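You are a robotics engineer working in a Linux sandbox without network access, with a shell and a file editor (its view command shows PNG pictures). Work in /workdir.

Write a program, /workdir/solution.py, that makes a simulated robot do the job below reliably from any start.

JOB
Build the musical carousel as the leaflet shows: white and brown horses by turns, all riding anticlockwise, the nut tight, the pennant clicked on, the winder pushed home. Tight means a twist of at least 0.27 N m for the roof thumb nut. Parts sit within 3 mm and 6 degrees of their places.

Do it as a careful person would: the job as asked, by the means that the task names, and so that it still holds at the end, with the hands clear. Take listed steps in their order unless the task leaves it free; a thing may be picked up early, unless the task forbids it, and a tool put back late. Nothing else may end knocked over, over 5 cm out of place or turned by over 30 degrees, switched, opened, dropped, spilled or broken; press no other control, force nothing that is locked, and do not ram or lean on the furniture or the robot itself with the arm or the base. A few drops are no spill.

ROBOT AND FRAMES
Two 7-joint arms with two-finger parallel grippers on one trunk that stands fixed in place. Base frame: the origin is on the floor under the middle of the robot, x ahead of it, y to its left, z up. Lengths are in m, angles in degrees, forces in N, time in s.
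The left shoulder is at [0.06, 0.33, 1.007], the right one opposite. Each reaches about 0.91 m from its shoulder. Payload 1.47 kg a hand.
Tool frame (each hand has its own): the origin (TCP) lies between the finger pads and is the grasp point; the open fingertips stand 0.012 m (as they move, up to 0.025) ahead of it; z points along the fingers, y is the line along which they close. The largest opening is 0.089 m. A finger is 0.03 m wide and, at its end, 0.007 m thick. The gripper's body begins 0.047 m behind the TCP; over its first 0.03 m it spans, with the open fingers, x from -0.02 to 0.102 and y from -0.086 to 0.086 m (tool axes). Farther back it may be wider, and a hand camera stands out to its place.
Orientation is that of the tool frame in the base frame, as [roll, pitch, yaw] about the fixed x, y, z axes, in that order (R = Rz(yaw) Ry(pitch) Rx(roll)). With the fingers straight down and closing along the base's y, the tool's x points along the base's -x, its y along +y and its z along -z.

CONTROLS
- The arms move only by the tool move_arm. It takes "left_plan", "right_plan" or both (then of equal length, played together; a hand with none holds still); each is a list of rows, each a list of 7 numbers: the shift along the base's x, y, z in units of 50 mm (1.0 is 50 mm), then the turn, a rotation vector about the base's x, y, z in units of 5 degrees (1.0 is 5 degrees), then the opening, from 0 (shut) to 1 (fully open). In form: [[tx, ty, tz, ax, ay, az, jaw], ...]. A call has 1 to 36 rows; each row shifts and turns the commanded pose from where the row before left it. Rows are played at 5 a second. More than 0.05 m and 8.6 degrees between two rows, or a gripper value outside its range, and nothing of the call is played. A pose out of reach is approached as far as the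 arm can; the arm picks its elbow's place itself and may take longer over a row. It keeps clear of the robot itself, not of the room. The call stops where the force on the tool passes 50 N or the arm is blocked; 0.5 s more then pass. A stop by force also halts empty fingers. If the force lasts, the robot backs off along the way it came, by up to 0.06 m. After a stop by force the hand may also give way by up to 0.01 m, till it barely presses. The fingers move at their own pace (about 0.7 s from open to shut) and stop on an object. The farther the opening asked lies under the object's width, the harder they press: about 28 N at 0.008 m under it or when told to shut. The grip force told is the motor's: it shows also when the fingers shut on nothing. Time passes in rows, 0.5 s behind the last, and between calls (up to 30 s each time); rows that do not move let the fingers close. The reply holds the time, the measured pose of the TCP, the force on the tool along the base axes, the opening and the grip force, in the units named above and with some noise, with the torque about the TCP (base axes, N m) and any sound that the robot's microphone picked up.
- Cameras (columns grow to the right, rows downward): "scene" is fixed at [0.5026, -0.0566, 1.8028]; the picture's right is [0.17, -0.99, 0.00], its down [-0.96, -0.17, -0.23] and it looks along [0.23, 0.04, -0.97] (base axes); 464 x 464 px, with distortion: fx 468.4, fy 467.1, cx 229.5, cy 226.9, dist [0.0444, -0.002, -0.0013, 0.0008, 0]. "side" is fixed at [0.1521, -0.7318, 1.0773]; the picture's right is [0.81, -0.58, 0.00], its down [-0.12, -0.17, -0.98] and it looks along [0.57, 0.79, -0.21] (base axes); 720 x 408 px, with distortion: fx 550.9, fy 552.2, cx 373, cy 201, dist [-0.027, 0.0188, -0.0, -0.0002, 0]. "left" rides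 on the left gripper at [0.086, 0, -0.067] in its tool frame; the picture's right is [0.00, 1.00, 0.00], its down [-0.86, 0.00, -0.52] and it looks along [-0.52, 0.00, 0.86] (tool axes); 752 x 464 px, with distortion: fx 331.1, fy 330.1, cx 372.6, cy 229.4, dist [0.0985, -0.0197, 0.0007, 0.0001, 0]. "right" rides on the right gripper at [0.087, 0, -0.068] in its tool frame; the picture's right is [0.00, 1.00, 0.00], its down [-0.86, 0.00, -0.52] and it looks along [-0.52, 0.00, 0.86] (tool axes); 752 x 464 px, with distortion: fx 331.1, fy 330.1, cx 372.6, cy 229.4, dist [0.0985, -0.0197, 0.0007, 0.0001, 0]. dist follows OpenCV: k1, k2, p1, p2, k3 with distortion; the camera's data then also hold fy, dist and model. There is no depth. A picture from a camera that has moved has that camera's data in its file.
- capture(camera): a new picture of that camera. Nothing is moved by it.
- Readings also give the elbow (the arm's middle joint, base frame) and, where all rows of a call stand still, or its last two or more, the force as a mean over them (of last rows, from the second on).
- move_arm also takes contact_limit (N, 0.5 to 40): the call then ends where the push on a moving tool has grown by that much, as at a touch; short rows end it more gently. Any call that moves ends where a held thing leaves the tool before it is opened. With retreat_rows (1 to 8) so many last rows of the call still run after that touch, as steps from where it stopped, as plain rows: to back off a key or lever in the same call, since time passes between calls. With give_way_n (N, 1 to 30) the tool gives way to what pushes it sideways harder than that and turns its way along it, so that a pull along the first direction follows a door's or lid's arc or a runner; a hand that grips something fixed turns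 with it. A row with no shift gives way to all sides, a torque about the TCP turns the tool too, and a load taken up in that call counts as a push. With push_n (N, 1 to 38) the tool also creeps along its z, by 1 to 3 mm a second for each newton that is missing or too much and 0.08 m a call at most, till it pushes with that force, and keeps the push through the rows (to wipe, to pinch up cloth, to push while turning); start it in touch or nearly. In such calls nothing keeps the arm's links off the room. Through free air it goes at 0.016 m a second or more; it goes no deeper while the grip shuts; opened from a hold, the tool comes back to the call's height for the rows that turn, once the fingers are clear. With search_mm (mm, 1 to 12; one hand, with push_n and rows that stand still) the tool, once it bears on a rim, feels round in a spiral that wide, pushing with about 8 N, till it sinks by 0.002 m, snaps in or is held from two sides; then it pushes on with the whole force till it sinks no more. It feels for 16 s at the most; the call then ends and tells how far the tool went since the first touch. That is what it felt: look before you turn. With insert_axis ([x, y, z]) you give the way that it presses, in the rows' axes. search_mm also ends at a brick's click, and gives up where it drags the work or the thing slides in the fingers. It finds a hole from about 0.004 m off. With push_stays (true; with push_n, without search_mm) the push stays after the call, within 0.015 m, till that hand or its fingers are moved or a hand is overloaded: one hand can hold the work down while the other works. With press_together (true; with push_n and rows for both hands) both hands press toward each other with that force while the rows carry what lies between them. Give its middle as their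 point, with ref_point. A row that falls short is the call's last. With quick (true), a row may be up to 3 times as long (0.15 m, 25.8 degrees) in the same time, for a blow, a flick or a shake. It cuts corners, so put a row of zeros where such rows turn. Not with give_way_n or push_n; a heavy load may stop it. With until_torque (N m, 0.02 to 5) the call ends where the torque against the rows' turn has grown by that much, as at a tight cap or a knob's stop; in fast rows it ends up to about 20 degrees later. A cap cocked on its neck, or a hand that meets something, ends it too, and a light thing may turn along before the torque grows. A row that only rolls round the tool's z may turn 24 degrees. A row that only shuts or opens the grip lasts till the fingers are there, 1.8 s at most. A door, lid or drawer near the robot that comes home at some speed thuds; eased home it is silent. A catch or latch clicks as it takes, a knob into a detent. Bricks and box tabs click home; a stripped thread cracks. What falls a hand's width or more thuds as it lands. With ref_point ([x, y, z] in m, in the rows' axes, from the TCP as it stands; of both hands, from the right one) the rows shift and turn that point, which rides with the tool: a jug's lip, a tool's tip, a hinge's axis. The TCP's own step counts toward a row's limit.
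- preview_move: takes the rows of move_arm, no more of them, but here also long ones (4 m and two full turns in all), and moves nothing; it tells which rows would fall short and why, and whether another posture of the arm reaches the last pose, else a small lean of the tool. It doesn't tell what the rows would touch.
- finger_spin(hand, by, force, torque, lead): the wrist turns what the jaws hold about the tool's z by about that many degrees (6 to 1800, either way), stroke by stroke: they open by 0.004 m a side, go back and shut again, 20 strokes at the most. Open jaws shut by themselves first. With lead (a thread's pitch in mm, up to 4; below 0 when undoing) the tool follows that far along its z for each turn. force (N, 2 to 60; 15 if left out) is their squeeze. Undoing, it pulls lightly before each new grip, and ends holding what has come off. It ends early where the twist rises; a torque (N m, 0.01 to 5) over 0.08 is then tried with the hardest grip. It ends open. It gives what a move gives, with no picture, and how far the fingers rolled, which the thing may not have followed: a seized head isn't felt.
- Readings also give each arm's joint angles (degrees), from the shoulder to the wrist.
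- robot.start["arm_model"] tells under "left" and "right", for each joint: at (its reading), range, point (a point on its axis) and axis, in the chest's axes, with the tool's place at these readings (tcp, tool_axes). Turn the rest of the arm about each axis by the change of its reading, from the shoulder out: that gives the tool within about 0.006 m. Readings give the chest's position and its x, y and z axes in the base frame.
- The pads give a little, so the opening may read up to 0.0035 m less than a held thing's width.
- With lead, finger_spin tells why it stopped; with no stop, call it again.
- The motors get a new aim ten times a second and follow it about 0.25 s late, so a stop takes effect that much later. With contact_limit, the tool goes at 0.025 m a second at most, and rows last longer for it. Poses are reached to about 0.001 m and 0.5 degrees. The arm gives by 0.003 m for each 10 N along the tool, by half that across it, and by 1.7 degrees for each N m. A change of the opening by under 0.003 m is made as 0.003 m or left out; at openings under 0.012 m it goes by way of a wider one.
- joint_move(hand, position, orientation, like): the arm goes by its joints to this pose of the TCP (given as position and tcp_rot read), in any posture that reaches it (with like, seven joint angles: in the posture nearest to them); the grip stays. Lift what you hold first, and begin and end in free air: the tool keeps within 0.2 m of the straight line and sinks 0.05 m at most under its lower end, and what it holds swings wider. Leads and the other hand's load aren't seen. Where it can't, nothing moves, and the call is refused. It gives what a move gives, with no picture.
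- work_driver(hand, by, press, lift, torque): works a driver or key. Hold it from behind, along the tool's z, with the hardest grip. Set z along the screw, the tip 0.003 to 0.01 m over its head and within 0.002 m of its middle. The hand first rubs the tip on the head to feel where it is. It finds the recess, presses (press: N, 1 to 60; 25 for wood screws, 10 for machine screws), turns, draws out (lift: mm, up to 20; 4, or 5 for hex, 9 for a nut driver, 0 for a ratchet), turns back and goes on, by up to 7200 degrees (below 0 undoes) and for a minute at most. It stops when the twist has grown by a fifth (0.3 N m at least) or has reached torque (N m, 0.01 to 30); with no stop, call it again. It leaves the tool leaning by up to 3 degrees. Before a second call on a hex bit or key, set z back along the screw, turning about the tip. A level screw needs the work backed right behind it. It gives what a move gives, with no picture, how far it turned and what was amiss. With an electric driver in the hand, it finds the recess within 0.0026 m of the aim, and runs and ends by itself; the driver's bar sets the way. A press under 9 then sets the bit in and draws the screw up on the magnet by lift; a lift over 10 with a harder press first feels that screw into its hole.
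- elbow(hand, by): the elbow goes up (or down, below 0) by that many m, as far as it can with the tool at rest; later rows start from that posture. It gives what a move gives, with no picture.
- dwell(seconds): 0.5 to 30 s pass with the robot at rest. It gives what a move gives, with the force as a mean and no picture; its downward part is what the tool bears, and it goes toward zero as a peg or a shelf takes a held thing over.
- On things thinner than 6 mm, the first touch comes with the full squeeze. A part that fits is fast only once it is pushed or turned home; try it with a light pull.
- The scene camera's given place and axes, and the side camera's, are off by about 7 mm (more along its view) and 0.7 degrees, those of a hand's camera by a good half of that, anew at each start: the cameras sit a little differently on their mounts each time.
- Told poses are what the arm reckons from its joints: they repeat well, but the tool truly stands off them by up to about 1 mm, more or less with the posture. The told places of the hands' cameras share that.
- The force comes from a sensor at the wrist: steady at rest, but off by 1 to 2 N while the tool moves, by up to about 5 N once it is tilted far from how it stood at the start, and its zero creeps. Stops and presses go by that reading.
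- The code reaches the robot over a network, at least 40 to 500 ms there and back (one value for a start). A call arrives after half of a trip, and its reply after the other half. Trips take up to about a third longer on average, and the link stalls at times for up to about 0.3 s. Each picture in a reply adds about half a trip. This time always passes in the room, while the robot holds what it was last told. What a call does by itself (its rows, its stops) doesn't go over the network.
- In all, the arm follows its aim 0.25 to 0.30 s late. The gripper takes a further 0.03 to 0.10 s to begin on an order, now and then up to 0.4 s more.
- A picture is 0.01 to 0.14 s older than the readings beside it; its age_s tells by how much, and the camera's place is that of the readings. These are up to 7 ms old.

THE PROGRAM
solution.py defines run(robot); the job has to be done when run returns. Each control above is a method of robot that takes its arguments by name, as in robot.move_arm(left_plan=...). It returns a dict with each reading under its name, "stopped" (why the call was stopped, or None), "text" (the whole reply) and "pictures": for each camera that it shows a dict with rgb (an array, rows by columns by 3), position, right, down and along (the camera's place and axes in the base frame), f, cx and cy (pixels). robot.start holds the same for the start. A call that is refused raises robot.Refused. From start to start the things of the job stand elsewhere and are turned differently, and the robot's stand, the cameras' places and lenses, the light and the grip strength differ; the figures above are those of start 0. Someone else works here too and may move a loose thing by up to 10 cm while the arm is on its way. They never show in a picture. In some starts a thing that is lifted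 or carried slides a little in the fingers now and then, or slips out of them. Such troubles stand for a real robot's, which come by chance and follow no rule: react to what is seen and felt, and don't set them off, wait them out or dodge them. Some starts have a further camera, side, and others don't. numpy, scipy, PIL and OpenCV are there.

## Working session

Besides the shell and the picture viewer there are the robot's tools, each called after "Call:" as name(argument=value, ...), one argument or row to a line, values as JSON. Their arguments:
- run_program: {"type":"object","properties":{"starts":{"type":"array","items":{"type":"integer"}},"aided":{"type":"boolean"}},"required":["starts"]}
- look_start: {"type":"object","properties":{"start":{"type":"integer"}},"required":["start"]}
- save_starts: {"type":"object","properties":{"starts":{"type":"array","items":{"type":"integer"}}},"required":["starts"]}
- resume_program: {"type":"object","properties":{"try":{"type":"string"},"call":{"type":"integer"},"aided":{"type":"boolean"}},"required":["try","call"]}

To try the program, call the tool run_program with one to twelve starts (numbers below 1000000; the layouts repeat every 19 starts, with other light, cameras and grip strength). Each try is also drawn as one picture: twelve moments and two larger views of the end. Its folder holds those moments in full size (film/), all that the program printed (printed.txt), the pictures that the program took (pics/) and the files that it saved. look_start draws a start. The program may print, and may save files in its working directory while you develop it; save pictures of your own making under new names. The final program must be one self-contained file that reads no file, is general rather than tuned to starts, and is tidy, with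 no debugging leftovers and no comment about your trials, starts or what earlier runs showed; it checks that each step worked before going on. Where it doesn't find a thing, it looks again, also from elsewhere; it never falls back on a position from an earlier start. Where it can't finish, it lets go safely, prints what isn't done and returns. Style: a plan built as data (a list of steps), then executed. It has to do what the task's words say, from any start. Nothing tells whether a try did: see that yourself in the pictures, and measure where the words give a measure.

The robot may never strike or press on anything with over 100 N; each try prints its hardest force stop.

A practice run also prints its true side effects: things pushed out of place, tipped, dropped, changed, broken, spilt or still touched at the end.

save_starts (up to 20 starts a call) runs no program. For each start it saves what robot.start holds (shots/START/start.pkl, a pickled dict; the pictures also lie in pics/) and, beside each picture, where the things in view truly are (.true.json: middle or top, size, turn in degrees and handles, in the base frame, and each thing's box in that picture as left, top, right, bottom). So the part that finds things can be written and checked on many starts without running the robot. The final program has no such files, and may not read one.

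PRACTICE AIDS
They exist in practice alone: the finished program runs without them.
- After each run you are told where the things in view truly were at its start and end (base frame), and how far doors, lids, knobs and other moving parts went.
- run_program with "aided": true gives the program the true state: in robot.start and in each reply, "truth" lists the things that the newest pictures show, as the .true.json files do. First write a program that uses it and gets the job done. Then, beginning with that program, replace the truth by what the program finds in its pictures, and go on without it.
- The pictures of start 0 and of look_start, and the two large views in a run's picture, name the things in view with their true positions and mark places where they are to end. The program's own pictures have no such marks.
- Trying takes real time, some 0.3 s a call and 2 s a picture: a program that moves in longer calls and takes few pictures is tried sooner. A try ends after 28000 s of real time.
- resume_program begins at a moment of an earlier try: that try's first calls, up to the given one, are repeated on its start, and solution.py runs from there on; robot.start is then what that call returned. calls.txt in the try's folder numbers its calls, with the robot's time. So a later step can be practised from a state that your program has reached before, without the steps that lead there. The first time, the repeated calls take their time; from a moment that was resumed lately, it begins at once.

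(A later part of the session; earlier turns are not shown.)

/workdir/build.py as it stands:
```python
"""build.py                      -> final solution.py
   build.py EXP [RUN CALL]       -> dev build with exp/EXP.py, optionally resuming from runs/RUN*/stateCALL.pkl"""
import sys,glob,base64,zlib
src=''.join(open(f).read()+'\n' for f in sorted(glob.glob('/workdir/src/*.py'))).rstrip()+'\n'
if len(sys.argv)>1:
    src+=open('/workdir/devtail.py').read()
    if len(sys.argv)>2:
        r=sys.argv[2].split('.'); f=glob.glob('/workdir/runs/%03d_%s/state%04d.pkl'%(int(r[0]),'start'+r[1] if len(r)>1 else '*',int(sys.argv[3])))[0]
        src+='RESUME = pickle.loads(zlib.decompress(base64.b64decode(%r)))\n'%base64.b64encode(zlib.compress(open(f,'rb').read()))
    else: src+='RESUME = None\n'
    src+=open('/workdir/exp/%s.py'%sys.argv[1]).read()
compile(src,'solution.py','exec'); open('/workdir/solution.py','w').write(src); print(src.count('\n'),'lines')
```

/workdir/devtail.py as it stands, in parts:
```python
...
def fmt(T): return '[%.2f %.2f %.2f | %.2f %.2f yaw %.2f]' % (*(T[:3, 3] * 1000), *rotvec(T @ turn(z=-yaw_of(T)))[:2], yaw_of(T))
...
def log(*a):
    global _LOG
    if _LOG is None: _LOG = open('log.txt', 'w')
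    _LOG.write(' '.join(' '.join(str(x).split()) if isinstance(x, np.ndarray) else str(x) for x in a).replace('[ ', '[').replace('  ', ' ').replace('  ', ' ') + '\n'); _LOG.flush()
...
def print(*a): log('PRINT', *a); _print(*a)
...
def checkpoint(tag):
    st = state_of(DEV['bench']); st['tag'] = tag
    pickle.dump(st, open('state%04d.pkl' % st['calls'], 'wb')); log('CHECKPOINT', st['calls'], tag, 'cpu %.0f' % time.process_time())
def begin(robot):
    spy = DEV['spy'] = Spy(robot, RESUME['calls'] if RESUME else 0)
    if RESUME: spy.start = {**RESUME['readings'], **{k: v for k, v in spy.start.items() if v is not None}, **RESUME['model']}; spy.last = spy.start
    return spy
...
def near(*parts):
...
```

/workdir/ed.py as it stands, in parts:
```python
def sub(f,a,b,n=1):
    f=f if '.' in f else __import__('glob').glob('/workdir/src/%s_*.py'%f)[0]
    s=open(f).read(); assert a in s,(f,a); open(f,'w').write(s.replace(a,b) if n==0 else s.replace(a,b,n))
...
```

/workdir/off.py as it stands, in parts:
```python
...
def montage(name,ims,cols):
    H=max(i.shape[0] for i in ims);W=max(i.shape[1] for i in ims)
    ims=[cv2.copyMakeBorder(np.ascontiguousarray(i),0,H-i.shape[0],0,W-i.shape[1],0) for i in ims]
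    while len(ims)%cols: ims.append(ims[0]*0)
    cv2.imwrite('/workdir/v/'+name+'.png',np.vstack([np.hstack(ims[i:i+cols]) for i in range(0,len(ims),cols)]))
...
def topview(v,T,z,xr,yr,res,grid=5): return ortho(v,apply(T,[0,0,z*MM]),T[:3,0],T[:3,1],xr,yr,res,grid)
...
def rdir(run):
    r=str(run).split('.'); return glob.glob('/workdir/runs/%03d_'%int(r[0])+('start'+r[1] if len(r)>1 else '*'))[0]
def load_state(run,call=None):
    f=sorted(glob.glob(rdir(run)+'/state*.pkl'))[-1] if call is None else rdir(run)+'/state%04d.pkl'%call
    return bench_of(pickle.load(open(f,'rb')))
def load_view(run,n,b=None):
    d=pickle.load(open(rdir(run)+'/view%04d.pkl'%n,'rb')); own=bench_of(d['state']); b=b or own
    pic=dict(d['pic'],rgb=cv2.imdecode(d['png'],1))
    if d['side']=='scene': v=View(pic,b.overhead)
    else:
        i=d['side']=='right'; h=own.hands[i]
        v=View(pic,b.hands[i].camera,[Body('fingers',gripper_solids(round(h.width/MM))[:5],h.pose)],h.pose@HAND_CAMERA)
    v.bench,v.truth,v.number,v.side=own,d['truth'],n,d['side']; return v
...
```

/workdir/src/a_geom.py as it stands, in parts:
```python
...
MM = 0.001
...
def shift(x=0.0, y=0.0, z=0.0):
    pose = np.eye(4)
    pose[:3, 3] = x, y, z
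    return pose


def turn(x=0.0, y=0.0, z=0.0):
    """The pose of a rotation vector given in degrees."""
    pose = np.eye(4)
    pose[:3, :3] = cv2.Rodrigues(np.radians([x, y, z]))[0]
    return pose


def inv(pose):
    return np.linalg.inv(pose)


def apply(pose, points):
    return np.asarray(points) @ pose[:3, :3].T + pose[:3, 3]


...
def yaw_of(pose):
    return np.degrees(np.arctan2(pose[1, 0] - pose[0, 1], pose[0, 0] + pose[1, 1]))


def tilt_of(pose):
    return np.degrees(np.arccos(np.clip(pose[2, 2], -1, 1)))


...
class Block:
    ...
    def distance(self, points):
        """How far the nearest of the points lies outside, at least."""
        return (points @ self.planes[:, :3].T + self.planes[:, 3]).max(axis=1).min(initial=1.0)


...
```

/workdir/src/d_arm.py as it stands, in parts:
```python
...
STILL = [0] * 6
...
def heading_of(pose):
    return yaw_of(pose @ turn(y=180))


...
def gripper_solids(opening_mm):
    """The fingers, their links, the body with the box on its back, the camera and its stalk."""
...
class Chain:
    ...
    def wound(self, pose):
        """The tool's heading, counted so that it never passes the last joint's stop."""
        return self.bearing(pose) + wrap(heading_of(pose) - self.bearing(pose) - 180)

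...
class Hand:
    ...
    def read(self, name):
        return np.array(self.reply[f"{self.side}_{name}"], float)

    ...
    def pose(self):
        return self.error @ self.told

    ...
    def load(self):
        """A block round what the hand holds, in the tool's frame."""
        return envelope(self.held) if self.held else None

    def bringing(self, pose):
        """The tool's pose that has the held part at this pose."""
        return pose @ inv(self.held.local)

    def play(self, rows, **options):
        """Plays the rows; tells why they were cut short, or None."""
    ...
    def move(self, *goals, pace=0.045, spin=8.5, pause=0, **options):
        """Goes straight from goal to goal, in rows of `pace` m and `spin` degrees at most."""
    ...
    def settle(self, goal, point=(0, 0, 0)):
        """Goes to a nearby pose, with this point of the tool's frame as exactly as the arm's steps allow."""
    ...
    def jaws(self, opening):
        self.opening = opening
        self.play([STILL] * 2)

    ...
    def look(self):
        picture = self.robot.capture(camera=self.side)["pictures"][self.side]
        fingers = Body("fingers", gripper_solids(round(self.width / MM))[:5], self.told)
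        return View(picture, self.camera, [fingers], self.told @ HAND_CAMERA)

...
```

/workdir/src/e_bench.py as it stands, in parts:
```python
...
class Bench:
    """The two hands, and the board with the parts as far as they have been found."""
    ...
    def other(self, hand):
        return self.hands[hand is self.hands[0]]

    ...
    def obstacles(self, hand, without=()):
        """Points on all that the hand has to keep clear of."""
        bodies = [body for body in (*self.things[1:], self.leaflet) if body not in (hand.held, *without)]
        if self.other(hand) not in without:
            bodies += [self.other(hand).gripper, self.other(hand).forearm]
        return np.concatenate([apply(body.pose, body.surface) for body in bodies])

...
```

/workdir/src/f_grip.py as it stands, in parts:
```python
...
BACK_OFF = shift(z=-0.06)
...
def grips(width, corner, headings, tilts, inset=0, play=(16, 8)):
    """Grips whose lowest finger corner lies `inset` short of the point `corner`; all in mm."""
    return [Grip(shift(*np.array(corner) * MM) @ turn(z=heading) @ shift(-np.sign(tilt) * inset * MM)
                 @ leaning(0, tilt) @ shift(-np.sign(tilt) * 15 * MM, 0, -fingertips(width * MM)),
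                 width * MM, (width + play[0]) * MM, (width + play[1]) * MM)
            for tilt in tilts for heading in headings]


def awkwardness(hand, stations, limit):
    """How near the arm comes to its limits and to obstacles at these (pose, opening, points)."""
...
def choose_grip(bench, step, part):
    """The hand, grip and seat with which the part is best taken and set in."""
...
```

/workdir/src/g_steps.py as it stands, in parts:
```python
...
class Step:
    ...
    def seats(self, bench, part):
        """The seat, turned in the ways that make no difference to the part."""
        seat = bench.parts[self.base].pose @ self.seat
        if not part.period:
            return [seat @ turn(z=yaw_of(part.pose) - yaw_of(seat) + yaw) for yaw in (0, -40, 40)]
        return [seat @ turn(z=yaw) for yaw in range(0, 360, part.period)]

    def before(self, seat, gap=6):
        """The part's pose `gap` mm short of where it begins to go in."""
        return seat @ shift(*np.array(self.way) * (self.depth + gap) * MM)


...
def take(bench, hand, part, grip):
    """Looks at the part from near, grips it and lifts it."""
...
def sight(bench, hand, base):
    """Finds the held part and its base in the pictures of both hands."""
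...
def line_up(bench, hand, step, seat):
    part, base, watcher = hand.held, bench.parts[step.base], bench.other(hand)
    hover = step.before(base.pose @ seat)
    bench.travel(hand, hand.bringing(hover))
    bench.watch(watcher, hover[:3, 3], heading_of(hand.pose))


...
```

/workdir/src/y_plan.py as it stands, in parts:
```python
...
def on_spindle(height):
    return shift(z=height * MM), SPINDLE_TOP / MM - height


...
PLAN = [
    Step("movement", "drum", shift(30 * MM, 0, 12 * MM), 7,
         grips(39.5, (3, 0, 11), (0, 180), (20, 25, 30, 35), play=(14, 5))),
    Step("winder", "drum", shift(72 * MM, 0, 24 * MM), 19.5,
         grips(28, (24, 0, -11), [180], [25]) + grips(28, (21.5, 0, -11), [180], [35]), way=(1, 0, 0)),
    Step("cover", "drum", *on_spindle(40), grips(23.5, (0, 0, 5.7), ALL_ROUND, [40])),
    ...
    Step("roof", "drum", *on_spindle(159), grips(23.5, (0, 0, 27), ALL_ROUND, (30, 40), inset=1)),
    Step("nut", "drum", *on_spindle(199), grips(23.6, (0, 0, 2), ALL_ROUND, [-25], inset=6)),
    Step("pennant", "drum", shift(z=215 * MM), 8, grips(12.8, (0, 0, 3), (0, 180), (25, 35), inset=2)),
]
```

```bash
cd /workdir && cat ed.py lg.sh vw.py off.py; ls runs | tail -30; cat runs/023*/printed.txt | head; cat runs/023*/log.txt | grep -E "TRUTH|RES" | cut -c1-400
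```

```text
def sub(f,a,b,n=1):
    f=f if '.' in f else __import__('glob').glob('/workdir/src/%s_*.py'%f)[0]
    s=open(f).read(); assert a in s,(f,a); open(f,'w').write(s.replace(a,b) if n==0 else s.replace(a,b,n))
def cut(f,a,b,new):
    f=f if '.' in f else __import__('glob').glob('/workdir/src/%s_*.py'%f)[0]
    s=open(f).read(); i=s.index(a); j=s.index(b,i) if b else len(s); open(f,'w').write(s[:i]+new+s[j:])
#!/bin/bash
# lg.sh RUN[.START] [from-pattern]: compact log
r=${1%%.*}; s=${1#*.}; [ "$s" = "$1" ] && s='*'
sed -n "/${2:-.}/,\$p" /workdir/runs/$(printf %03d $r)_start$s/log.txt | sed 's/ q\[[^]]*\]//; s/ r\[[^]]*\]//; s/move_ //; s/contact_limit/cl/' | sed 's/ F\[[^]]*\] M/ M/' | grep -v ' capture ' | cut -c1-${W:-230}
"""vw.py RUN scale cols N[:part[:halfsize]] ...  shows saved views (upright), optionally cropped round a part with its believed outline"""
from off import *
run,sc,cols=sys.argv[1],float(sys.argv[2]),int(sys.argv[3]); ims=[]
for a in sys.argv[4:]:
    ps=a.split(':'); v=load_view(run,int(ps[0])); b=v.bench; O=[];crop=None
    if len(ps)>1:
        p=[q for n,q in b.parts.items() if n.startswith(ps[1].lstrip('+').replace('_',' '))][0]
        if ps[1][0]=='+': O=[outline_of(v,q,b.things,6) for q in b.things]
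        c=v.project(apply(p.pose,p.surface.mean(0))); r=float(ps[2]) if len(ps)>2 else 100
        if r: crop=(c[0]-r,c[1]-r,c[0]+r,c[1]+r)
    ims.append(draw(v,O,sc,crop,v.side!='scene'))
montage('a',ims,cols)
import os
os.environ['OMP_NUM_THREADS']='1';os.environ['OPENBLAS_NUM_THREADS']='1'
import glob,pickle,json,time,sys
for _f in sorted(glob.glob('/workdir/src/[a-y]_*.py')): exec(compile(open(_f).read(),_f,'exec'))
np.set_printoptions(precision=2,suppress=True,linewidth=200)
def toolpose(d,h):
    T=shift(*d[h+'_position']); T[:3,:3]=Rotation.from_euler('xyz',d[h+'_tcp_rot'],degrees=True).as_matrix(); return T
def fmt(T): return '[%.2f %.2f %.2f | %.2f %.2f yaw %.2f]'%(*(T[:3,3]*1000),*rotvec(T@turn(z=-yaw_of(T)))[:2],yaw_of(T))
def draw(view,outlines,sc=2,crop=None,rot=True):
    im=cv2.resize(view.image.astype(np.uint8)[:,:,::-1],None,fx=sc,fy=sc,interpolation=cv2.INTER_CUBIC)
    for o in outlines:
        if o.view is not view: continue
        px=view.project(apply(o.body.pose,o.points))
        ok=(np.abs(o.misses())<1)&(o.weights>0.2) if o.found is not None else np.ones(len(px),bool)
        for p,k in zip((px+.5)*sc-.5,ok): cv2.circle(im,(int(round(p[0])),int(round(p[1]))),1 if sc>1 else 0,(0,255,0) if k else (0,0,255),-1)
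    if crop is not None:
        x0,y0,x1,y1=[int(c*sc) for c in crop]; im=cv2.copyMakeBorder(im,1000,1000,1000,1000,0)[y0+1000:y1+1000,x0+1000:x1+1000]
    return im[::-1,::-1] if rot else im
def montage(name,ims,cols):
    H=max(i.shape[0] for i in ims);W=max(i.shape[1] for i in ims)
    ims=[cv2.copyMakeBorder(np.ascontiguousarray(i),0,H-i.shape[0],0,W-i.shape[1],0) for i in ims]
    while len(ims)%cols: ims.append(ims[0]*0)
    cv2.imwrite('/workdir/v/'+name+'.png',np.vstack([np.hstack(ims[i:i+cols]) for i in range(0,len(ims),cols)]))
def ortho(v,o,ex,ey,xr,yr,res,grid=5,gam=0.8):
    xs=np.arange(xr[0],xr[1],res);ys=np.arange(yr[1],yr[0],-res)
    X=np.array(o)+xs[None,:,None]*np.array(ex)*MM+ys[:,None,None]*np.array(ey)*MM
    im=cv2.remap(v.image[:,:,::-1],v.project(X).astype(np.float32),None,cv2.INTER_CUBIC)
    im=(255*(np.clip(im,0,255)/255)**gam).astype(np.uint8); ov=im.copy()
    for g in np.arange(np.ceil(xr[0]/grid),xr[1]/grid)*grid:
        u=int(round((g-xr[0])/res)); cv2.line(ov,(u,0),(u,len(ys)),(255,255,0),1); cv2.putText(im,'%d'%g,(u-8,10),0,0.35,(0,255,0),1)
    for g in np.arange(np.ceil(yr[0]/grid),yr[1]/grid)*grid:
        w=int(round((yr[1]-g)/res)); cv2.line(ov,(0,w),(len(xs),w),(255,255,0),1); cv2.putText(im,'%d'%g,(0,w+3),0,0.35,(0,255,0),1)
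    return cv2.addWeighted(im,0.8,ov,0.2,0)
def sideview(v,T,xr,yr,res,grid=5):
    d=T[:3,3]-v.eye; ex=unit(np.cross(d,T[:3,2])); return ortho(v,T[:3,3],ex,T[:3,2],xr,yr,res,grid)
def topview(v,T,z,xr,yr,res,grid=5): return ortho(v,apply(T,[0,0,z*MM]),T[:3,0],T[:3,1],xr,yr,res,grid)
class FakeRobot:
    def __init__(s,start): s.start=start
def _restore(b, st):
    b.board.pose = b.leaflet.pose = st['board']; vars(b.overhead).update(st['overhead']); vars(b).update(st['bench'])
    for n, p in st['parts'].items():
        p = dict(p)
        if 'pose' in p: p['local'] = p.pop('pose')
        vars(b.parts[n]).update(p); b.parts[n].parent = {**b.parts, 'left': b.hands[0], 'right': b.hands[1], None: None}[p.get('parent')]
    b.stands = [Body(n, HOLDER if k else REST, p) for n, k, p in st['stands']]
    for h, d in zip(b.hands, st['hands']):
        vars(h.camera).update(d['camera']); vars(h).update(d['plain']); h.held = d['held'] and b.parts[d['held']]
def bench_of(st):
    b=Bench(FakeRobot({**st['readings'],**st['model']})); _restore(b,st); return b
def rdir(run):
    r=str(run).split('.'); return glob.glob('/workdir/runs/%03d_'%int(r[0])+('start'+r[1] if len(r)>1 else '*'))[0]
def load_state(run,call=None):
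    f=sorted(glob.glob(rdir(run)+'/state*.pkl'))[-1] if call is None else rdir(run)+'/state%04d.pkl'%call
    return bench_of(pickle.load(open(f,'rb')))
def load_view(run,n,b=None):
    d=pickle.load(open(rdir(run)+'/view%04d.pkl'%n,'rb')); own=bench_of(d['state']); b=b or own
    pic=dict(d['pic'],rgb=cv2.imdecode(d['png'],1))
    if d['side']=='scene': v=View(pic,b.overhead)
    else:
        i=d['side']=='right'; h=own.hands[i]
        v=View(pic,b.hands[i].camera,[Body('fingers',gripper_solids(round(h.width/MM))[:5],h.pose)],h.pose@HAND_CAMERA)
    v.bench,v.truth,v.number,v.side=own,d['truth'],n,d['side']; return v
def view_numbers(run): return [int(f[-8:-4]) for f in sorted(glob.glob(rdir(run)+'/view*.pkl'))]
002_start0
003_start0
004_start0
005_start0
006_start0
006_start11
006_start15
006_start18
006_start3
006_start8
007_start0
008_start0
009_start0
010_start0
011_start0
012_start0
013_start0
014_start0
015_start0
016_start0
017_start0
018_start0
019_start0
020_start0
021_start0
022_start0
023_start0
RES -25 6 1 [0.19 0.14 0.14 0.08 0.09 0.22 0.24 0.33 0.3 0.28 0.24 0.22 0.17 0.11] 0.215 [-0.4 -0.6 -0.1] 27.8 [24.2 24.2 24.2 23.8 23.8 23. 23. 23.8 23.8 23.8 24.2 24.2 24.2 24.2]
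TRUTH carousel drum [0.701, -0.011, 0.854] yaw -95.0 tilt 0 z[0.749, 0.96]; carousel roof [0.701, -0.01, 0.928] yaw -96.0 tilt 0 z[0.908, 0.948]; roof thumb nut [0.701, -0.009, 0.961] yaw -41.0 tilt 0 z[0.949, 0.973];
RES -40 2 1 [0.25 0.19 0.16 0.14 0.12 0.05 0.16 0.29 0.29 0.3 0.24 0.24 0.19 0.13] 0.2 [1.2 0.8 -1. ] 28.0 [24.2 24.2 24.2 24.2 23.8 23.8 23. 23. 23.8 23.8 24.2 24.2 24.2 24.2]
TRUTH carousel drum [0.703, -0.011, 0.854] yaw -97.0 tilt 0 z[0.749, 0.96]; carousel roof [0.703, -0.01, 0.928] yaw -97.0 tilt 0 z[0.908, 0.948]; roof thumb nut [0.703, -0.01, 0.961] yaw -43.0 tilt 0 z[0.949, 0.973];
RES -40 0 6 [0.28 0.21 0.16 0.15 0.04 0.06 0.11 0.21 0.3 0.31 0.3 0.27 0.21 0.2 ] 0.192 [2.7 -2.9 -0.1] 27.7 [24.2 24.2 24.2 24.2 23.8 23.8 23. 23. 23.8 23.8 23.8 24.2 24.2 24.2]
TRUTH carousel drum [0.703, -0.011, 0.854] yaw -97.0 tilt 0 z[0.749, 0.96]; carousel roof [0.703, -0.01, 0.928] yaw -97.0 tilt 0 z[0.908, 0.948]; roof thumb nut [0.703, -0.009, 0.961] yaw -42.0 tilt 0 z[0.949, 0.973];
RES -60 -10 -2 [0.23 0.19 0.16 0.13 0.08 0.07 0.25 0.3 0.37 0.41 0.31 0.14 0.21 0.2 ] 0.222 [2.5 -0.6 -0.6] 27.7 [23.8 23.8 23.8 23.8 23.8 23. 23. 22.6 23. 23. 23. 23.8 23.8 23.8]
TRUTH carousel drum [0.703, -0.011, 0.854] yaw -97.0 tilt 0 z[0.749, 0.96]; carousel roof [0.703, -0.01, 0.928] yaw -97.0 tilt 0 z[0.908, 0.948]; roof thumb nut [0.703, -0.009, 0.961] yaw -46.0 tilt 0 z[0.949, 0.973];
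RES -80 -20 -1 [0.3 0.25 0.22 0.18 0.15 0.16 0.06 0.15 0.23 0.39 0.3 0.26 0.23 0.18] 0.21 [2.5 0.1 -0.2] 27.9 [23. 23. 23.8 23.8 23.8 23. 23. 22.6 22.6 22.6 23. 23. 23.8 23.8]
TRUTH carousel drum [0.703, -0.011, 0.854] yaw -97.0 tilt 0 z[0.749, 0.96]; carousel roof [0.704, -0.01, 0.928] yaw -98.0 tilt 0 z[0.908, 0.948]; roof thumb nut [0.704, -0.009, 0.961] yaw -46.0 tilt 0 z[0.949, 0.973];
TRUTH carousel drum [0.704, -0.011, 0.854] yaw -97.0 tilt 0 z[0.749, 0.96]; carousel roof [0.704, -0.01, 0.928] yaw -98.0 tilt 0 z[0.908, 0.948]; roof thumb nut [0.704, -0.009, 0.961] yaw -47.0 tilt 0 z[0.949, 0.973];
```

View /workdir/start0/pics/000_scene.png

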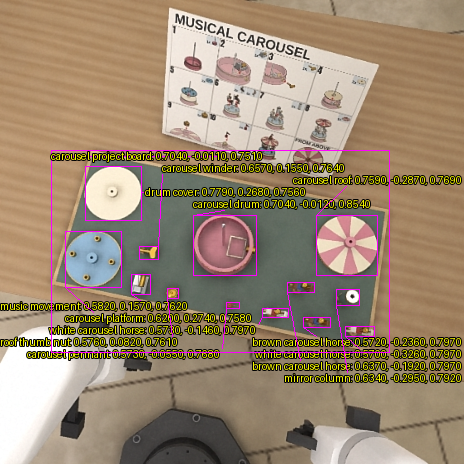

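```bash
cd /workdir && python - <<'E'
from ed import *
sub('y','*on_spindle(199)','*on_spindle(200)'); sub('y','shift(z=215 * MM)','shift(z=216 * MM)')
E
cat > exp/m7.py <<'E'
@guarded
def run(robot):
    b = Bench(begin(robot))
    st = PLAN[11]; p = b.parts[st.part]; base = b.parts[st.base]; h, o = b.hands
    log([x.held for x in b.hands], fmt(b.parts['nut'].local), b.parts['nut'].parent)
    o.held = None; o.jaws(0.04); o.move(o.pose @ BACK_OFF, pace=0.015, pause=2)
    b.look(h, base); b.look(o, base)
    h, g, seat = choose_grip(b, st, p); local = inv(base.pose) @ seat
    log(h.side, heading_of(p.pose @ g.tool), tilt_of(g.tool))
    take(b, h, p, g)
    line_up(b, h, st, local); checkpoint('lined')
    sight(b, h, base); near(p, b.parts['nut']); goal = base.pose @ local
    h.settle(h.bringing(st.before(goal, 2.5)), p.local[:3, 3]); checkpoint('settled')
    h.move(shift(z=-0.014) @ h.pose, pace=0.001, contact_limit=2, pause=1)
    log("AT", fmt(inv(goal) @ p.pose)); b.look(h); b.look(b.other(h)); near(p); checkpoint('on')
    for f in (5, 10, 15, 20, 25, 30):
        h.play([STILL] * 10, push_n=f, insert_axis=[0, 0, -1])
        log("AT", f, fmt(inv(goal) @ p.pose)); b.look(b.other(h)); near(p)
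E
python build.py m7 22 413
```

```text
1421 lines
```

Call:
resume_program(
  try="022_start0",
  call=413,
  aided=true,
)

```text
start 0: the program ran to its end; ended at 944 s after 9 calls; force stops 0; side effects: mc horse2 on the floor; mc horse0 is still touched; picture: runs/024_start0/film.png
truly, at the start (base frame, m): carousel drum middle [0.704, -0.012, 0.854], turned -91.0 degrees; music movement middle [0.582, 0.157, 0.762], turned -91.0 degrees; drum cover middle [0.779, 0.268, 0.756], turned -91.0 degrees; carousel platform middle [0.62, 0.274, 0.758], turned -91.0 degrees; white carousel horse middle [0.573, -0.146, 0.797], turned -91.0 degrees; brown carousel horse middle [0.572, -0.236, 0.797], turned -91.0 degrees; white carousel horse middle [0.57, -0.326, 0.797], turned -91.0 degrees; brown carousel horse middle [0.637, -0.192, 0.797], turned -91.0 degrees; mirror column middle [0.634, -0.295, 0.792], turned -91.0 degrees; carousel roof middle [0.759, -0.287, 0.769], turned -91.0 degrees; carousel winder middle [0.657, 0.155, 0.764], turned -91.0 degrees; roof thumb nut middle [0.576, 0.082, 0.761], turned -91.0 degrees; carousel pennant middle [0.573, -0.055, 0.768], turned -91.0 degrees; carousel project board middle [0.704, -0.011, 0.751], turned -91.0 degrees
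truly, at the end (base frame, m): carousel drum middle [0.701, -0.011, 0.854], turned -95.0 degrees; drum cover middle [0.701, -0.01, 0.796], turned -94.0 degrees; carousel platform middle [0.7, -0.01, 0.813], turned -96.0 degrees; white carousel horse middle [0.575, -0.14, 0.797], turned -91.0 degrees; brown carousel horse middle [0.566, -0.236, 0.797], turned -90.0 degrees; brown carousel horse middle [0.745, -0.012, 0.856], turned 85.0 degrees; mirror column middle [0.701, -0.01, 0.865], turned -106.0 degrees; carousel roof middle [0.701, -0.01, 0.928], turned -95.0 degrees; carousel winder middle [0.695, -0.083, 0.773], turned -95.0 degrees; roof thumb nut middle [0.701, -0.01, 0.961], turned -38.0 degrees; carousel pennant middle [0.573, -0.055, 0.768], turned -91.0 degrees; carousel project board middle [0.704, -0.011, 0.751], turned -91.0 degrees; carousel leaflet middle [1.025, -0.029, 0.873], turned -96.0 degrees
EXCEPTION
```

```bash
cd /workdir && ./lg.sh 24
```

```text
[None, None] [-0.16 0.72 199.95 | -0.55 -0.12 yaw 0.00] <<run_path>.Part object at 0x7fc284e9c980>
 #414 r n2 t930 p[693.3 -107.8 787.9] M[0.01 0.1 -0.35] T[-0.01 -0.02 -0.01] w40.2 g0
 #415 r n7 t932 p[691.3 -146.6 834.3] M[0.01 0.31 -0.32] T[0.01 -0.01 -0.02] w40.2 g0
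right 90.17109553817222 145.0
 #418 l n20 t938 p[499.6 478.5 1029.2] M[0.1 -0.33 -0.55] T[0.1 0.01 0. ] w39.8 g0
 #419 r n7 t940 p[573. -87. 830.] M[-0.32 0.28 -0.35] T[-0.01 -0.02 -0.02] w49.9 g0
TAKE pennant [0.16 -0.08 -0.00 | 0.00 0.00 yaw -0.00] err [0.44 0.02 0.12 | -0.09 0.00 yaw -0.04] 0.1
 #421 r n3 t942 p[573.9 -73.4 810.4] F[0.2 0.1 -0.3] T[0.02 0. -0.01] w28.9 g0
 #422 r n8 {'cl': 5} t944 p[574. -60. 790.6] F[0. 0.1 -0.3] T[0.01 -0.01 -0.01] w28.9 g0 STOP stopped in row 8 (right hand): touch
Traceback (most recent call last):
 File "solution.py", line 1392, in run
 try: f(robot)
   ~^^^^^^^
 File "solution.py", line 1413, in run
 take(b, h, p, g)
 ~~~~^^^^^^^^^^^^
 File "solution.py", line 1231, in take
 raise Trouble(f"the fingers met something beside the {part.name}")
<run_path>.Trouble: the fingers met something beside the pennant
```

```bash
cd /workdir && python vw.py 24 2 2 420:+pennant:120 420:pennant:120 && python - <<'E'
import pickle,glob
d=pickle.load(open(glob.glob('runs/024_start0/view0420.pkl')[0],'rb'))
for x in d['truth']: print({k:x[k] for k in ('name','centre','yaw','tilt','foot_top_z')})
E
```

```text
{'name': 'carousel drum', 'centre': [0.701, -0.011, 0.854], 'yaw': -95.0, 'tilt': 0, 'foot_top_z': [0.749, 0.96]}
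{'name': 'drum cover', 'centre': [0.701, -0.01, 0.796], 'yaw': -94.0, 'tilt': 0, 'foot_top_z': [0.789, 0.804]}
{'name': 'carousel platform', 'centre': [0.7, -0.01, 0.813], 'yaw': -96.0, 'tilt': 0, 'foot_top_z': [0.804, 0.822]}
{'name': 'white carousel horse', 'centre': [0.575, -0.147, 0.797], 'yaw': -91.0, 'tilt': 6, 'foot_top_z': [0.747, 0.847]}
{'name': 'brown carousel horse', 'centre': [0.566, -0.236, 0.797], 'yaw': -90.0, 'tilt': 6, 'foot_top_z': [0.747, 0.847]}
{'name': 'brown carousel horse', 'centre': [0.745, -0.012, 0.856], 'yaw': 85.0, 'tilt': 3, 'foot_top_z': [0.807, 0.905]}
{'name': 'mirror column', 'centre': [0.701, -0.01, 0.865], 'yaw': -106.0, 'tilt': 0, 'foot_top_z': [0.822, 0.908]}
{'name': 'carousel roof', 'centre': [0.701, -0.01, 0.928], 'yaw': -95.0, 'tilt': 0, 'foot_top_z': [0.908, 0.948]}
{'name': 'carousel winder', 'centre': [0.695, -0.083, 0.773], 'yaw': -95.0, 'tilt': 4, 'foot_top_z': [0.768, 0.777]}
{'name': 'roof thumb nut', 'centre': [0.701, -0.01, 0.961], 'yaw': -38.0, 'tilt': 0, 'foot_top_z': [0.949, 0.973]}
{'name': 'carousel pennant', 'centre': [0.573, -0.055, 0.768], 'yaw': -91.0, 'tilt': 0, 'foot_top_z': [0.749, 0.787]}
{'name': 'carousel project board', 'centre': [0.704, -0.011, 0.751], 'yaw': -91.0, 'tilt': 0, 'foot_top_z': [0.74, 0.763]}
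{'name': 'carousel leaflet', 'centre': [1.025, -0.029, 0.873], 'yaw': -96.0, 'tilt': 0, 'foot_top_z': [0.74, 1.005]}
```

View /workdir/v/a.png

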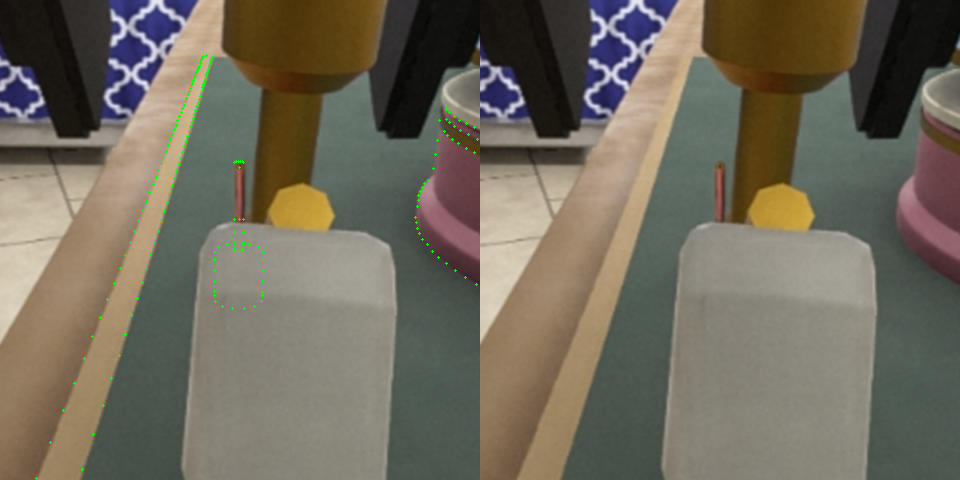

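```bash
cd /workdir && python - <<'E'
from ed import *
sub('exp/m7.py',"    h, g, seat = choose_grip","    st.grips = grips(12.8, (0, 0, 3), [0], (25, 35), inset=2)\n    h, g, seat = choose_grip")
E
python build.py m7 22 413
```

```text
1422 lines
```

Call:
resume_program(
  try="022_start0",
  call=413,
  aided=true,
)

```text
start 0: the program ran to its end; ended at 933 s after 4 calls; force stops 0; side effects: mc horse2 on the floor; picture: runs/025_start0/film.png
truly, at the start (base frame, m): carousel drum middle [0.704, -0.012, 0.854], turned -91.0 degrees; music movement middle [0.582, 0.157, 0.762], turned -91.0 degrees; drum cover middle [0.779, 0.268, 0.756], turned -91.0 degrees; carousel platform middle [0.62, 0.274, 0.758], turned -91.0 degrees; white carousel horse middle [0.573, -0.146, 0.797], turned -91.0 degrees; brown carousel horse middle [0.572, -0.236, 0.797], turned -91.0 degrees; white carousel horse middle [0.57, -0.326, 0.797], turned -91.0 degrees; brown carousel horse middle [0.637, -0.192, 0.797], turned -91.0 degrees; mirror column middle [0.634, -0.295, 0.792], turned -91.0 degrees; carousel roof middle [0.759, -0.287, 0.769], turned -91.0 degrees; carousel winder middle [0.657, 0.155, 0.764], turned -91.0 degrees; roof thumb nut middle [0.576, 0.082, 0.761], turned -91.0 degrees; carousel pennant middle [0.573, -0.055, 0.768], turned -91.0 degrees; carousel project board middle [0.704, -0.011, 0.751], turned -91.0 degrees
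truly, at the end (base frame, m): carousel drum middle [0.701, -0.011, 0.854], turned -95.0 degrees; drum cover middle [0.701, -0.01, 0.796], turned -94.0 degrees; carousel platform middle [0.7, -0.01, 0.813], turned -96.0 degrees; white carousel horse middle [0.575, -0.147, 0.797], turned -91.0 degrees; brown carousel horse middle [0.573, -0.237, 0.797], turned -91.0 degrees; brown carousel horse middle [0.745, -0.012, 0.856], turned 85.0 degrees; mirror column middle [0.701, -0.01, 0.865], turned -106.0 degrees; carousel roof middle [0.701, -0.01, 0.928], turned -95.0 degrees; carousel winder middle [0.695, -0.083, 0.773], turned -95.0 degrees; roof thumb nut middle [0.701, -0.01, 0.961], turned -38.0 degrees; carousel pennant middle [0.573, -0.055, 0.768], turned -91.0 degrees; carousel project board middle [0.704, -0.011, 0.751], turned -91.0 degrees; carousel leaflet middle [1.025, -0.029, 0.873], turned -96.0 degrees
EXCEPTION
```

```bash
cd /workdir && ./lg.sh 25
```

```text
[None, None] [-0.16 0.72 199.95 | -0.55 -0.12 yaw 0.00] <<run_path>.Part object at 0x7fde975d8ad0>
 #414 r n2 t930 p[693.3 -107.8 787.9] M[0.01 0.1 -0.35] T[-0.01 -0.02 -0.01] w40.2 g0
 #415 r n7 t932 p[691.3 -146.6 834.3] M[0.01 0.31 -0.32] T[0.01 -0.01 -0.02] w40.2 g0
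Traceback (most recent call last):
 File "solution.py", line 1392, in run
 try: f(robot)
   ~^^^^^^^
 File "solution.py", line 1412, in run
 h, g, seat = choose_grip(b, st, p); local = inv(base.pose) @ seat
     ~~~~~~~~~~~^^^^^^^^^^
 File "solution.py", line 1189, in choose_grip
 raise Trouble(f"no hand can take the {part.name} and set it in")
<run_path>.Trouble: no hand can take the pennant and set it in
```

```bash
cd /workdir && cat > t9.py <<'E'
from off import *
b=load_state(22,413); st=PLAN[11]; p=b.parts['pennant']; seat=st.seats(b,p)[0]
for h in b.hands:
  pts=b.obstacles(h,without=[p,b.other(h)])
  for tilt in (-40,-25,-15,15,25,35,50,65):
    row=[]
    for hd in range(0,360,30):
        g=grips(12.8,(0,0,3),[hd],[tilt],inset=2)[0]
        take,leave=p.pose@g.tool,seat@g.tool
        c=[awkwardness(h,[s],99) for s in [(leave,g.loose,pts),(take,g.wide,pts),(st.before(seat)@g.tool,g.width,pts),(leave@BACK_OFF,g.loose,pts),(take@BACK_OFF,g.wide,pts)]]
        row.append('%5.1f'%sum(c) if np.isfinite(sum(c)) else ''.join('.' if np.isfinite(x) else 'x' for x in c))
    print(h.side[0],'%4d'%tilt,*row)
E
python t9.py
```

```text
l  -40 xxxxx xxxxx xxxxx xxxxx xxxxx xxxxx .x... .x..x xxx.x   2.5   1.5 x.xx.
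l  -25 x.xxx xxxxx xxxxx xxxxx xxxxx xxxxx x.xx. .x..x .x..x   3.2   2.9 x.xx.
l  -15 x.xx. x.xxx xxxxx xxxxx xxxxx xxxxx x.xxx ..xx.   2.3   3.1 x.xx. x.xx.
l   15 x.xxx ..xx. xxxxx   2.5 x.xx. x.xx. x.xx. x.xxx xxxxx xxxxx xxxxx xxxxx
l   25 x.xx. .x..x xxxxx   2.6   1.6 x.xx. x.xxx xxxxx xxxxx xxxxx xxxxx xxxxx
l   35 .x... .x..x xxxxx   2.5   1.4 x.xx. xxxxx xxxxx xxxxx xxxxx xxxxx xxxxx
l   50 .x... .x... xxxxx .x... .x... xxxx. xxxxx xxxxx xxxxx xxxxx xxxxx xxxxx
l   65 .x..x .x..x xxxxx .x..x .x..x xxxxx xxxxx xxxxx xxxxx xxxxx xxxxx xxxxx
r  -40   1.6 xxxx. xxxxx xxxxx xxxxx xxxxx xxxx. x.xx.   1.5 .x..x xxxxx .x...
r  -25   2.0 x.xx. xxxxx xxxxx xxxxx xxxxx x.xx. x.xx.   2.0 .x..x .x..x .x..x
r  -15 x.xx. x.xxx xxxxx xxxxx xxxxx xxxxx x.xxx x.xx. x.xx.   3.1 .x...   2.5
r   15 x.xxx x.xx. x.xx.   2.5 xxxxx   2.7 x.xx. x.xxx xxxxx xxxxx xxxxx xxxxx
r   25 x.xx. x.xx.   2.0 .x..x xxxxx .x..x   2.0 x.xx. xxxxx xxxxx xxxxx xxxxx
r   35 xxxx. x.xx.   1.5 .x..x xxxxx .x..x   1.6 xxxx. xxxxx xxxxx xxxxx xxxxx
r   50 xxxxx xxxx. .x... .x... xxxxx .x... .x... xxxx. xxxxx xxxxx xxxxx xxxxx
r   65 xxxxx xxxxx .x..x .x..x xxxxx .x..x .x..x xxxxx xxxxx xxxxx xxxxx xxxxx
```

```bash
cd /workdir
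cat > t9.py <<'E'
from off import *
b=load_state(15,121)
def fits(part,g):
    loc=apply(inv(g.tool),part.surface)
    return min(s.distance(loc) for o in (g.width+0.002,g.loose,g.wide) for s in gripper_solids(round(o/MM)))>0.0003
for st in PLAN[4:8]:
  p=b.parts[st.part]; seat=st.seats(b,p)[0]; print(st.part,fmt(p.pose))
  for h in b.hands:
    pts=b.obstacles(h,without=[p,b.other(h)])
    for tilt,z,inset in ((-40,68,0),(-30,68,4),(-20,68,8),(20,68,8),(30,68,4),(40,68,0),(20,76,10),(30,76,5),(40,76,0),(40,76,3)):
      row=[]
      for hd in range(0,360,15):
        g=grips(11.8,(0,0,z),[hd],[tilt],inset=inset)[0]
        take,leave=p.pose@g.tool,seat@g.tool
        c=awkwardness(h,[(leave,g.loose,pts),(take,g.wide,pts),(st.before(seat)@g.tool,g.width,pts),(leave@BACK_OFF,g.loose,pts),(take@BACK_OFF,g.wide,pts)],9)
        if np.isfinite(c) and fits(p,g): row.append('%d:%.1f(%d)'%(hd,c,abs(h.chain.wound(take)-h.chain.wound(leave))))
      if row: print('  ',h.side[0],tilt,z,inset,*row)
  p.pose=seat
E
python t9.py; grep -E "TAKE|TRUE" runs/01[578]*/log.txt | cut -c1-200; grep -A6 "TAKE column" runs/018*/log.txt | cut -c1-170
```

```text
first brown horse [636.38 -189.74 748.85 | 2.98 1.40 yaw -91.20]
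   l -40 68 0 180:2.7(87) 195:1.2(88)
   l -30 68 4 195:1.2(88) 210:1.0(88)
   l -20 68 8 210:2.3(88)
   l 20 68 8 30:2.6(271)
   l 30 68 4 15:1.5(271) 30:1.4(271)
   l 40 68 0 0:2.6(272) 15:1.3(271)
   l 20 76 10 30:2.6(271)
   l 30 76 5 0:7.0(272) 15:1.4(271) 30:1.4(271)
   l 40 76 0 0:2.7(272) 15:1.2(271) 30:1.7(271)
   l 40 76 3 0:2.2(272) 15:1.1(271)
   r -40 68 0 180:3.3(87)
   r -30 68 4 195:2.4(88) 225:1.7(88)
   r -20 68 8 210:1.1(88)
   r 20 68 8 15:3.4(88)
   r 30 68 4 15:2.3(88) 45:1.7(271)
   r 40 68 0 0:3.1(87)
   r 20 76 10 15:2.8(88) 45:1.7(271) 60:1.3(271) 75:1.2(271) 90:1.5(271)
   r 30 76 5 0:6.5(87) 15:2.2(88) 45:1.6(271) 60:1.4(271)
   r 40 76 0 0:3.1(87) 60:1.8(271)
   r 40 76 3 0:2.6(87) 60:1.6(271)
first white horse [568.53 -324.55 748.80 | 2.50 1.84 yaw -91.06]
   r -40 68 0 180:2.2(177)
   r 40 68 0 0:2.0(182)
   r 30 76 5 0:7.0(182)
   r 40 76 0 0:2.1(182)
   r 40 76 3 0:1.6(182)
second white horse [571.88 -143.57 748.93 | 2.92 1.68 yaw -90.96]
   l -40 68 0 180:1.8(2) 195:1.4(2)
   l -30 68 4 195:1.4(2) 210:1.7(1)
   l -20 68 8 210:1.1(1)
   l 20 68 8 15:2.4(2) 30:2.0(1)
   l 30 68 4 15:1.4(2) 30:1.7(1)
   l 40 68 0 0:1.7(2) 15:1.4(2)
   l 20 76 10 15:1.9(2) 30:1.9(1) 75:2.3(1) 90:1.3(1) 105:0.9(1) 120:1.0(1)
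   l 30 76 5 0:6.0(2) 15:1.3(2) 30:1.6(1) 75:2.1(1) 90:1.2(1) 105:0.8(1) 120:0.9(1)
   l 40 76 0 0:1.8(2) 15:1.3(2) 90:2.0(0) 105:0.9(0) 120:0.9(0)
   l 40 76 3 0:1.4(2) 15:1.3(2) 90:1.9(0) 105:0.8(0) 120:0.8(0)
   r -40 68 0 0:1.9(1) 225:0.9(1) 330:2.1(0) 345:1.2(1)
   r -30 68 4 225:0.9(1) 330:1.6(1) 345:1.3(1)
   r -20 68 8 210:1.4(1) 330:1.2(1)
   r 20 68 8 30:1.3(1) 150:1.7(1) 165:2.3(1)
   r 30 68 4 45:0.8(1) 150:1.6(1) 165:1.3(1)
   r 40 68 0 45:0.8(1) 150:2.1(0) 165:1.2(1) 180:1.8(1)
   r 20 76 10 30:1.4(1) 45:0.8(1) 60:0.9(1) 75:1.2(1) 135:2.5(1) 150:1.5(1) 165:1.7(1)
   r 30 76 5 45:0.8(1) 60:1.0(1) 150:1.5(1) 165:1.2(1) 180:6.0(1)
   r 40 76 0 45:0.8(1) 60:1.0(1) 150:2.0(0) 165:1.1(1) 180:1.9(1)
   r 40 76 3 45:0.7(1) 60:0.9(1) 150:2.0(0) 165:1.0(1) 180:1.4(1)
second brown horse [570.42 -233.67 748.75 | 2.81 1.64 yaw -91.12]
   l 30 76 5 90:0.8(268)
   l 40 76 0 90:0.7(269) 105:1.2(269)
   l 40 76 3 90:0.6(269) 105:1.1(269)
   r -40 68 0 0:2.5(91) 330:0.8(90) 345:1.1(90)
   r -30 68 4 330:1.1(91) 345:1.2(91)
   r 20 68 8 165:2.3(268)
   r 30 68 4 150:1.1(268) 165:1.3(268)
   r 40 68 0 150:0.8(269) 165:1.0(269) 180:2.3(268)
   r 20 76 10 165:1.7(268)
   r 30 76 5 150:1.1(268) 165:1.2(268) 180:6.3(268)
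   r 40 76 0 150:0.8(269) 165:0.9(269) 180:2.3(268)
   r 40 76 3 150:0.8(269) 165:0.9(269) 180:1.8(268)
runs/015_start0/log.txt:TAKE cover [0.12 -0.13 0.18 | 0.00 0.00 yaw 0.00] err [0.93 0.18 -0.38 | -0.08 -0.01 yaw 0.04] 0.81
runs/015_start0/log.txt:TAKE platform [-0.17 -0.03 0.05 | 0.00 0.00 yaw -0.08] err [0.27 -0.31 0.05 | -0.00 0.03 yaw 0.06] 0.87
runs/015_start0/log.txt:TAKE first brown horse [0.06 -0.12 -0.06 | -0.02 -0.01 yaw 0.20] err [0.31 0.42 -0.58 | -0.06 -0.06 yaw 0.11] 0.82
runs/017_start0/log.txt:TAKE first brown horse [0.01 -0.07 -0.00 | -0.71 -0.02 yaw -0.12] err [0.86 0.25 0.24 | -0.05 -0.08 yaw 0.06] 0.76
runs/017_start0/log.txt:TRUE first brown horse [0.749, -0.011, 0.854] off [-1.07 1. 0.98] yaw 87.0 believed 88.3 tilt 6 [0.805, 0.903]
runs/017_start0/log.txt:TRUE platform [0.7, -0.009, 0.814] off [-0.41 0.36 1.03] yaw -94.0 believed -93.8 tilt 3 [0.801, 0.827]
runs/017_start0/log.txt:TAKE first white horse [0.16 -0.14 -0.00 | -0.08 2.09 yaw 0.05] err [1.03 -0.47 -0.22 | -0.06 -0.08 yaw 0.01] 0.74
runs/017_start0/log.txt:TRUE first white horse [0.706, 0.039, 0.855] off [-0.71 0.08 0.74] yaw 176.0 believed 176.5 tilt 6 [0.805, 0.905]
runs/017_start0/log.txt:TRUE platform [0.7, -0.009, 0.814] off [-0.3 0.19 0.91] yaw -94.0 believed -93.8 tilt 3 [0.8, 0.827]
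runs/017_start0/log.txt:TAKE second white horse [-0.46 -0.00 -0.04 | 0.16 -0.58 yaw 0.17] err [0.05 0.23 0.21 | 0.05 -0.06 yaw 0.07] 0.78
runs/017_start0/log.txt:TRUE second white horse [0.699, -0.053, 0.856] off [1.3 -0.31 0.44] yaw -4.0 believed -3.7 tilt 3 [0.807, 0.905]
runs/017_start0/log.txt:TRUE platform [0.7, -0.009, 0.813] off [0.14 0.76 -0.04] yaw -94.0 believed -93.6 tilt 0 [0.804, 0.822]
runs/017_start0/log.txt:TAKE second brown horse [-0.24 0.07 -0.02 | 0.19 0.23 yaw 0.19] err [0.66 0.17 -0.21 | 0.03 -0.03 yaw 0.05] 0.84
runs/017_start0/log.txt:TRUE second brown horse [0.656, -0.006, 0.856] off [0.25 -2.03 0.27] yaw -92.0 believed -92.1 tilt 1 [0.807, 0.905]
runs/017_start0/log.txt:TRUE platform [0.7, -0.009, 0.813] off [-0.53 -0.64 0.1 ] yaw -96.0 believed -95.5 tilt 0 [0.804, 0.822]
runs/017_start0/log.txt:TAKE column [-0.45 0.14 0.01 | 0.00 0.00 yaw 0.00] err [1.15 -0.25 0.03 | -0.02 -0.11 yaw -0.00] 0.82
runs/017_start0/log.txt:TRUE column [0.7, -0.009, 0.897] off [0.03 -0.09 0.05] yaw -88.0 believed 0.1 tilt 1 [0.854, 0.94]
runs/018_start0/log.txt:TAKE column [0.00 0.00 0.00 | 0.00 0.00 yaw 0.00] err [0.00 0.00 -0.00 | -0.00 -0.00 yaw -0.00] 0.0
runs/018_start0/log.txt:TRUE column [0.7, -0.009, 0.865] off [0.07 0.5 0.22] yaw -104.0 believed 0.1 tilt 0 [0.822, 0.908]
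runs/018_start0/log.txt:TRUE drum [0.7, -0.011, 0.854] off [-0.17 -0.46 -0.33] yaw -93.0 believed -93.4 tilt 0 [0.749, 0.96]
runs/018_start0/log.txt:TAKE roof [0.30 0.03 0.01 | 0.00 0.00 yaw -0.04] err [0.14 -0.49 0.60 | 0.00 -0.12 yaw -0.01] 0.67
runs/018_start0/log.txt:TRUE roof [0.7, -0.009, 0.928] off [0.09 -0.05 0.29] yaw -93.0 believed 87.0 tilt 0 [0.908, 0.948]
runs/018_start0/log.txt:TRUE drum [0.7, -0.011, 0.854] off [0.1 -0.68 -0.33] yaw -93.0 believed -93.3 tilt 0 [0.749, 0.96]
runs/018_start0/log.txt:TAKE nut [-0.30 0.20 -0.01 | 0.00 0.00 yaw 0.00] err [0.79 -0.46 -0.23 | -0.09 0.06 yaw -0.07] 0.87
runs/018_start0/log.txt:TRUE nut [0.7, -0.009, 0.977] off [-0.59 0.2 -0.19] yaw -91.0 believed -0.2 tilt 0 [0.965, 0.989]
runs/018_start0/log.txt:TRUE nut [0.7, -0.009, 0.967] off [-0.67 -0.23 -0.38] yaw -90.0 believed 0.3 tilt 0 [0.955, 0.979]
TAKE column [0.00 0.00 0.00 | 0.00 0.00 yaw 0.00] err [0.00 0.00 -0.00 | -0.00 -0.00 yaw -0.00] 0.0
 #227 move_ r n31 t559 p[629. -322.1 871. ] r[179.5 40.1 -100.1] F[-0.1 0. -0.4] T[0.04 -0.03 -0.01] w41.7 g0 q[35 49 -66 99 80 92 48]
 #228 move_ r n7 {'contact_limit': 5} t561 p[634.4 -299.7 844.4] r[-180. 40.3 -99.8] F[-0.2 0. -0.2] T[0.02 -0.04 -0.03] w41.7 g0 q[37 50 -64 100 83 89 48]
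 #229 move_ r n2 t562 p[633.6 -301.1 845.7] r[-179.9 40.3 -99.8] F[-0.3 -0.1 -0.2] T[0.03 -0.04 -0.02] w41.7 g0 q[37 50 -64 100 83 89 48]
 #230 move_ r n2 t563 p[634.6 -300.8 844.4] r[-179.9 40.3 -99.8] F[0. -0.2 -0.3] T[0.05 -0.01 0. ] w41.7 g0 q[36 50 -64 100 83 89 48]
 #231 move_ r n2 t564 p[633.2 -300. 844.6] r[-179.9 40.3 -99.8] F[0. -0.2 -0.2] T[0.03 -0.02 -0.01] w41.7 g0 q[37 50 -64 100 83 89 48]
 #232 move_ r n2 t565 p[634.6 -300.6 844.5] r[-179.9 40.3 -99.8] F[0.1 0. -0.2] T[0.01 0. 0. ] w41.7 g0 q[36 50 -63 100 83 89 48]
```

```bash
cd /workdir && cat > t9.py <<'E'
from off import *
ims=[]
import re
for run,name,z,r in ((17,'column',86,18),(15,'cover',15,18),(15,'platform',18,18),(18,'roof',40,18),(18,'nut',12.5,18)):
    L=open(rdir(run)+'/log.txt').read().split('\n'); i=[k for k,l in enumerate(L) if l.startswith('TAKE '+name)][0]
    n=int(re.search(r'#(\d+)',L[i-1]).group(1)); v=load_view(run,n); b=v.bench; p=b.parts[name]
    ims.append(topview(v,shift(*p.pose[:3,3])@turn(z=yaw_of(b.board.pose)),z,(-r,r),(-r,r),0.1,grid=100))
montage('a',ims,3)
E
python t9.py
```

```text
(no output)
```

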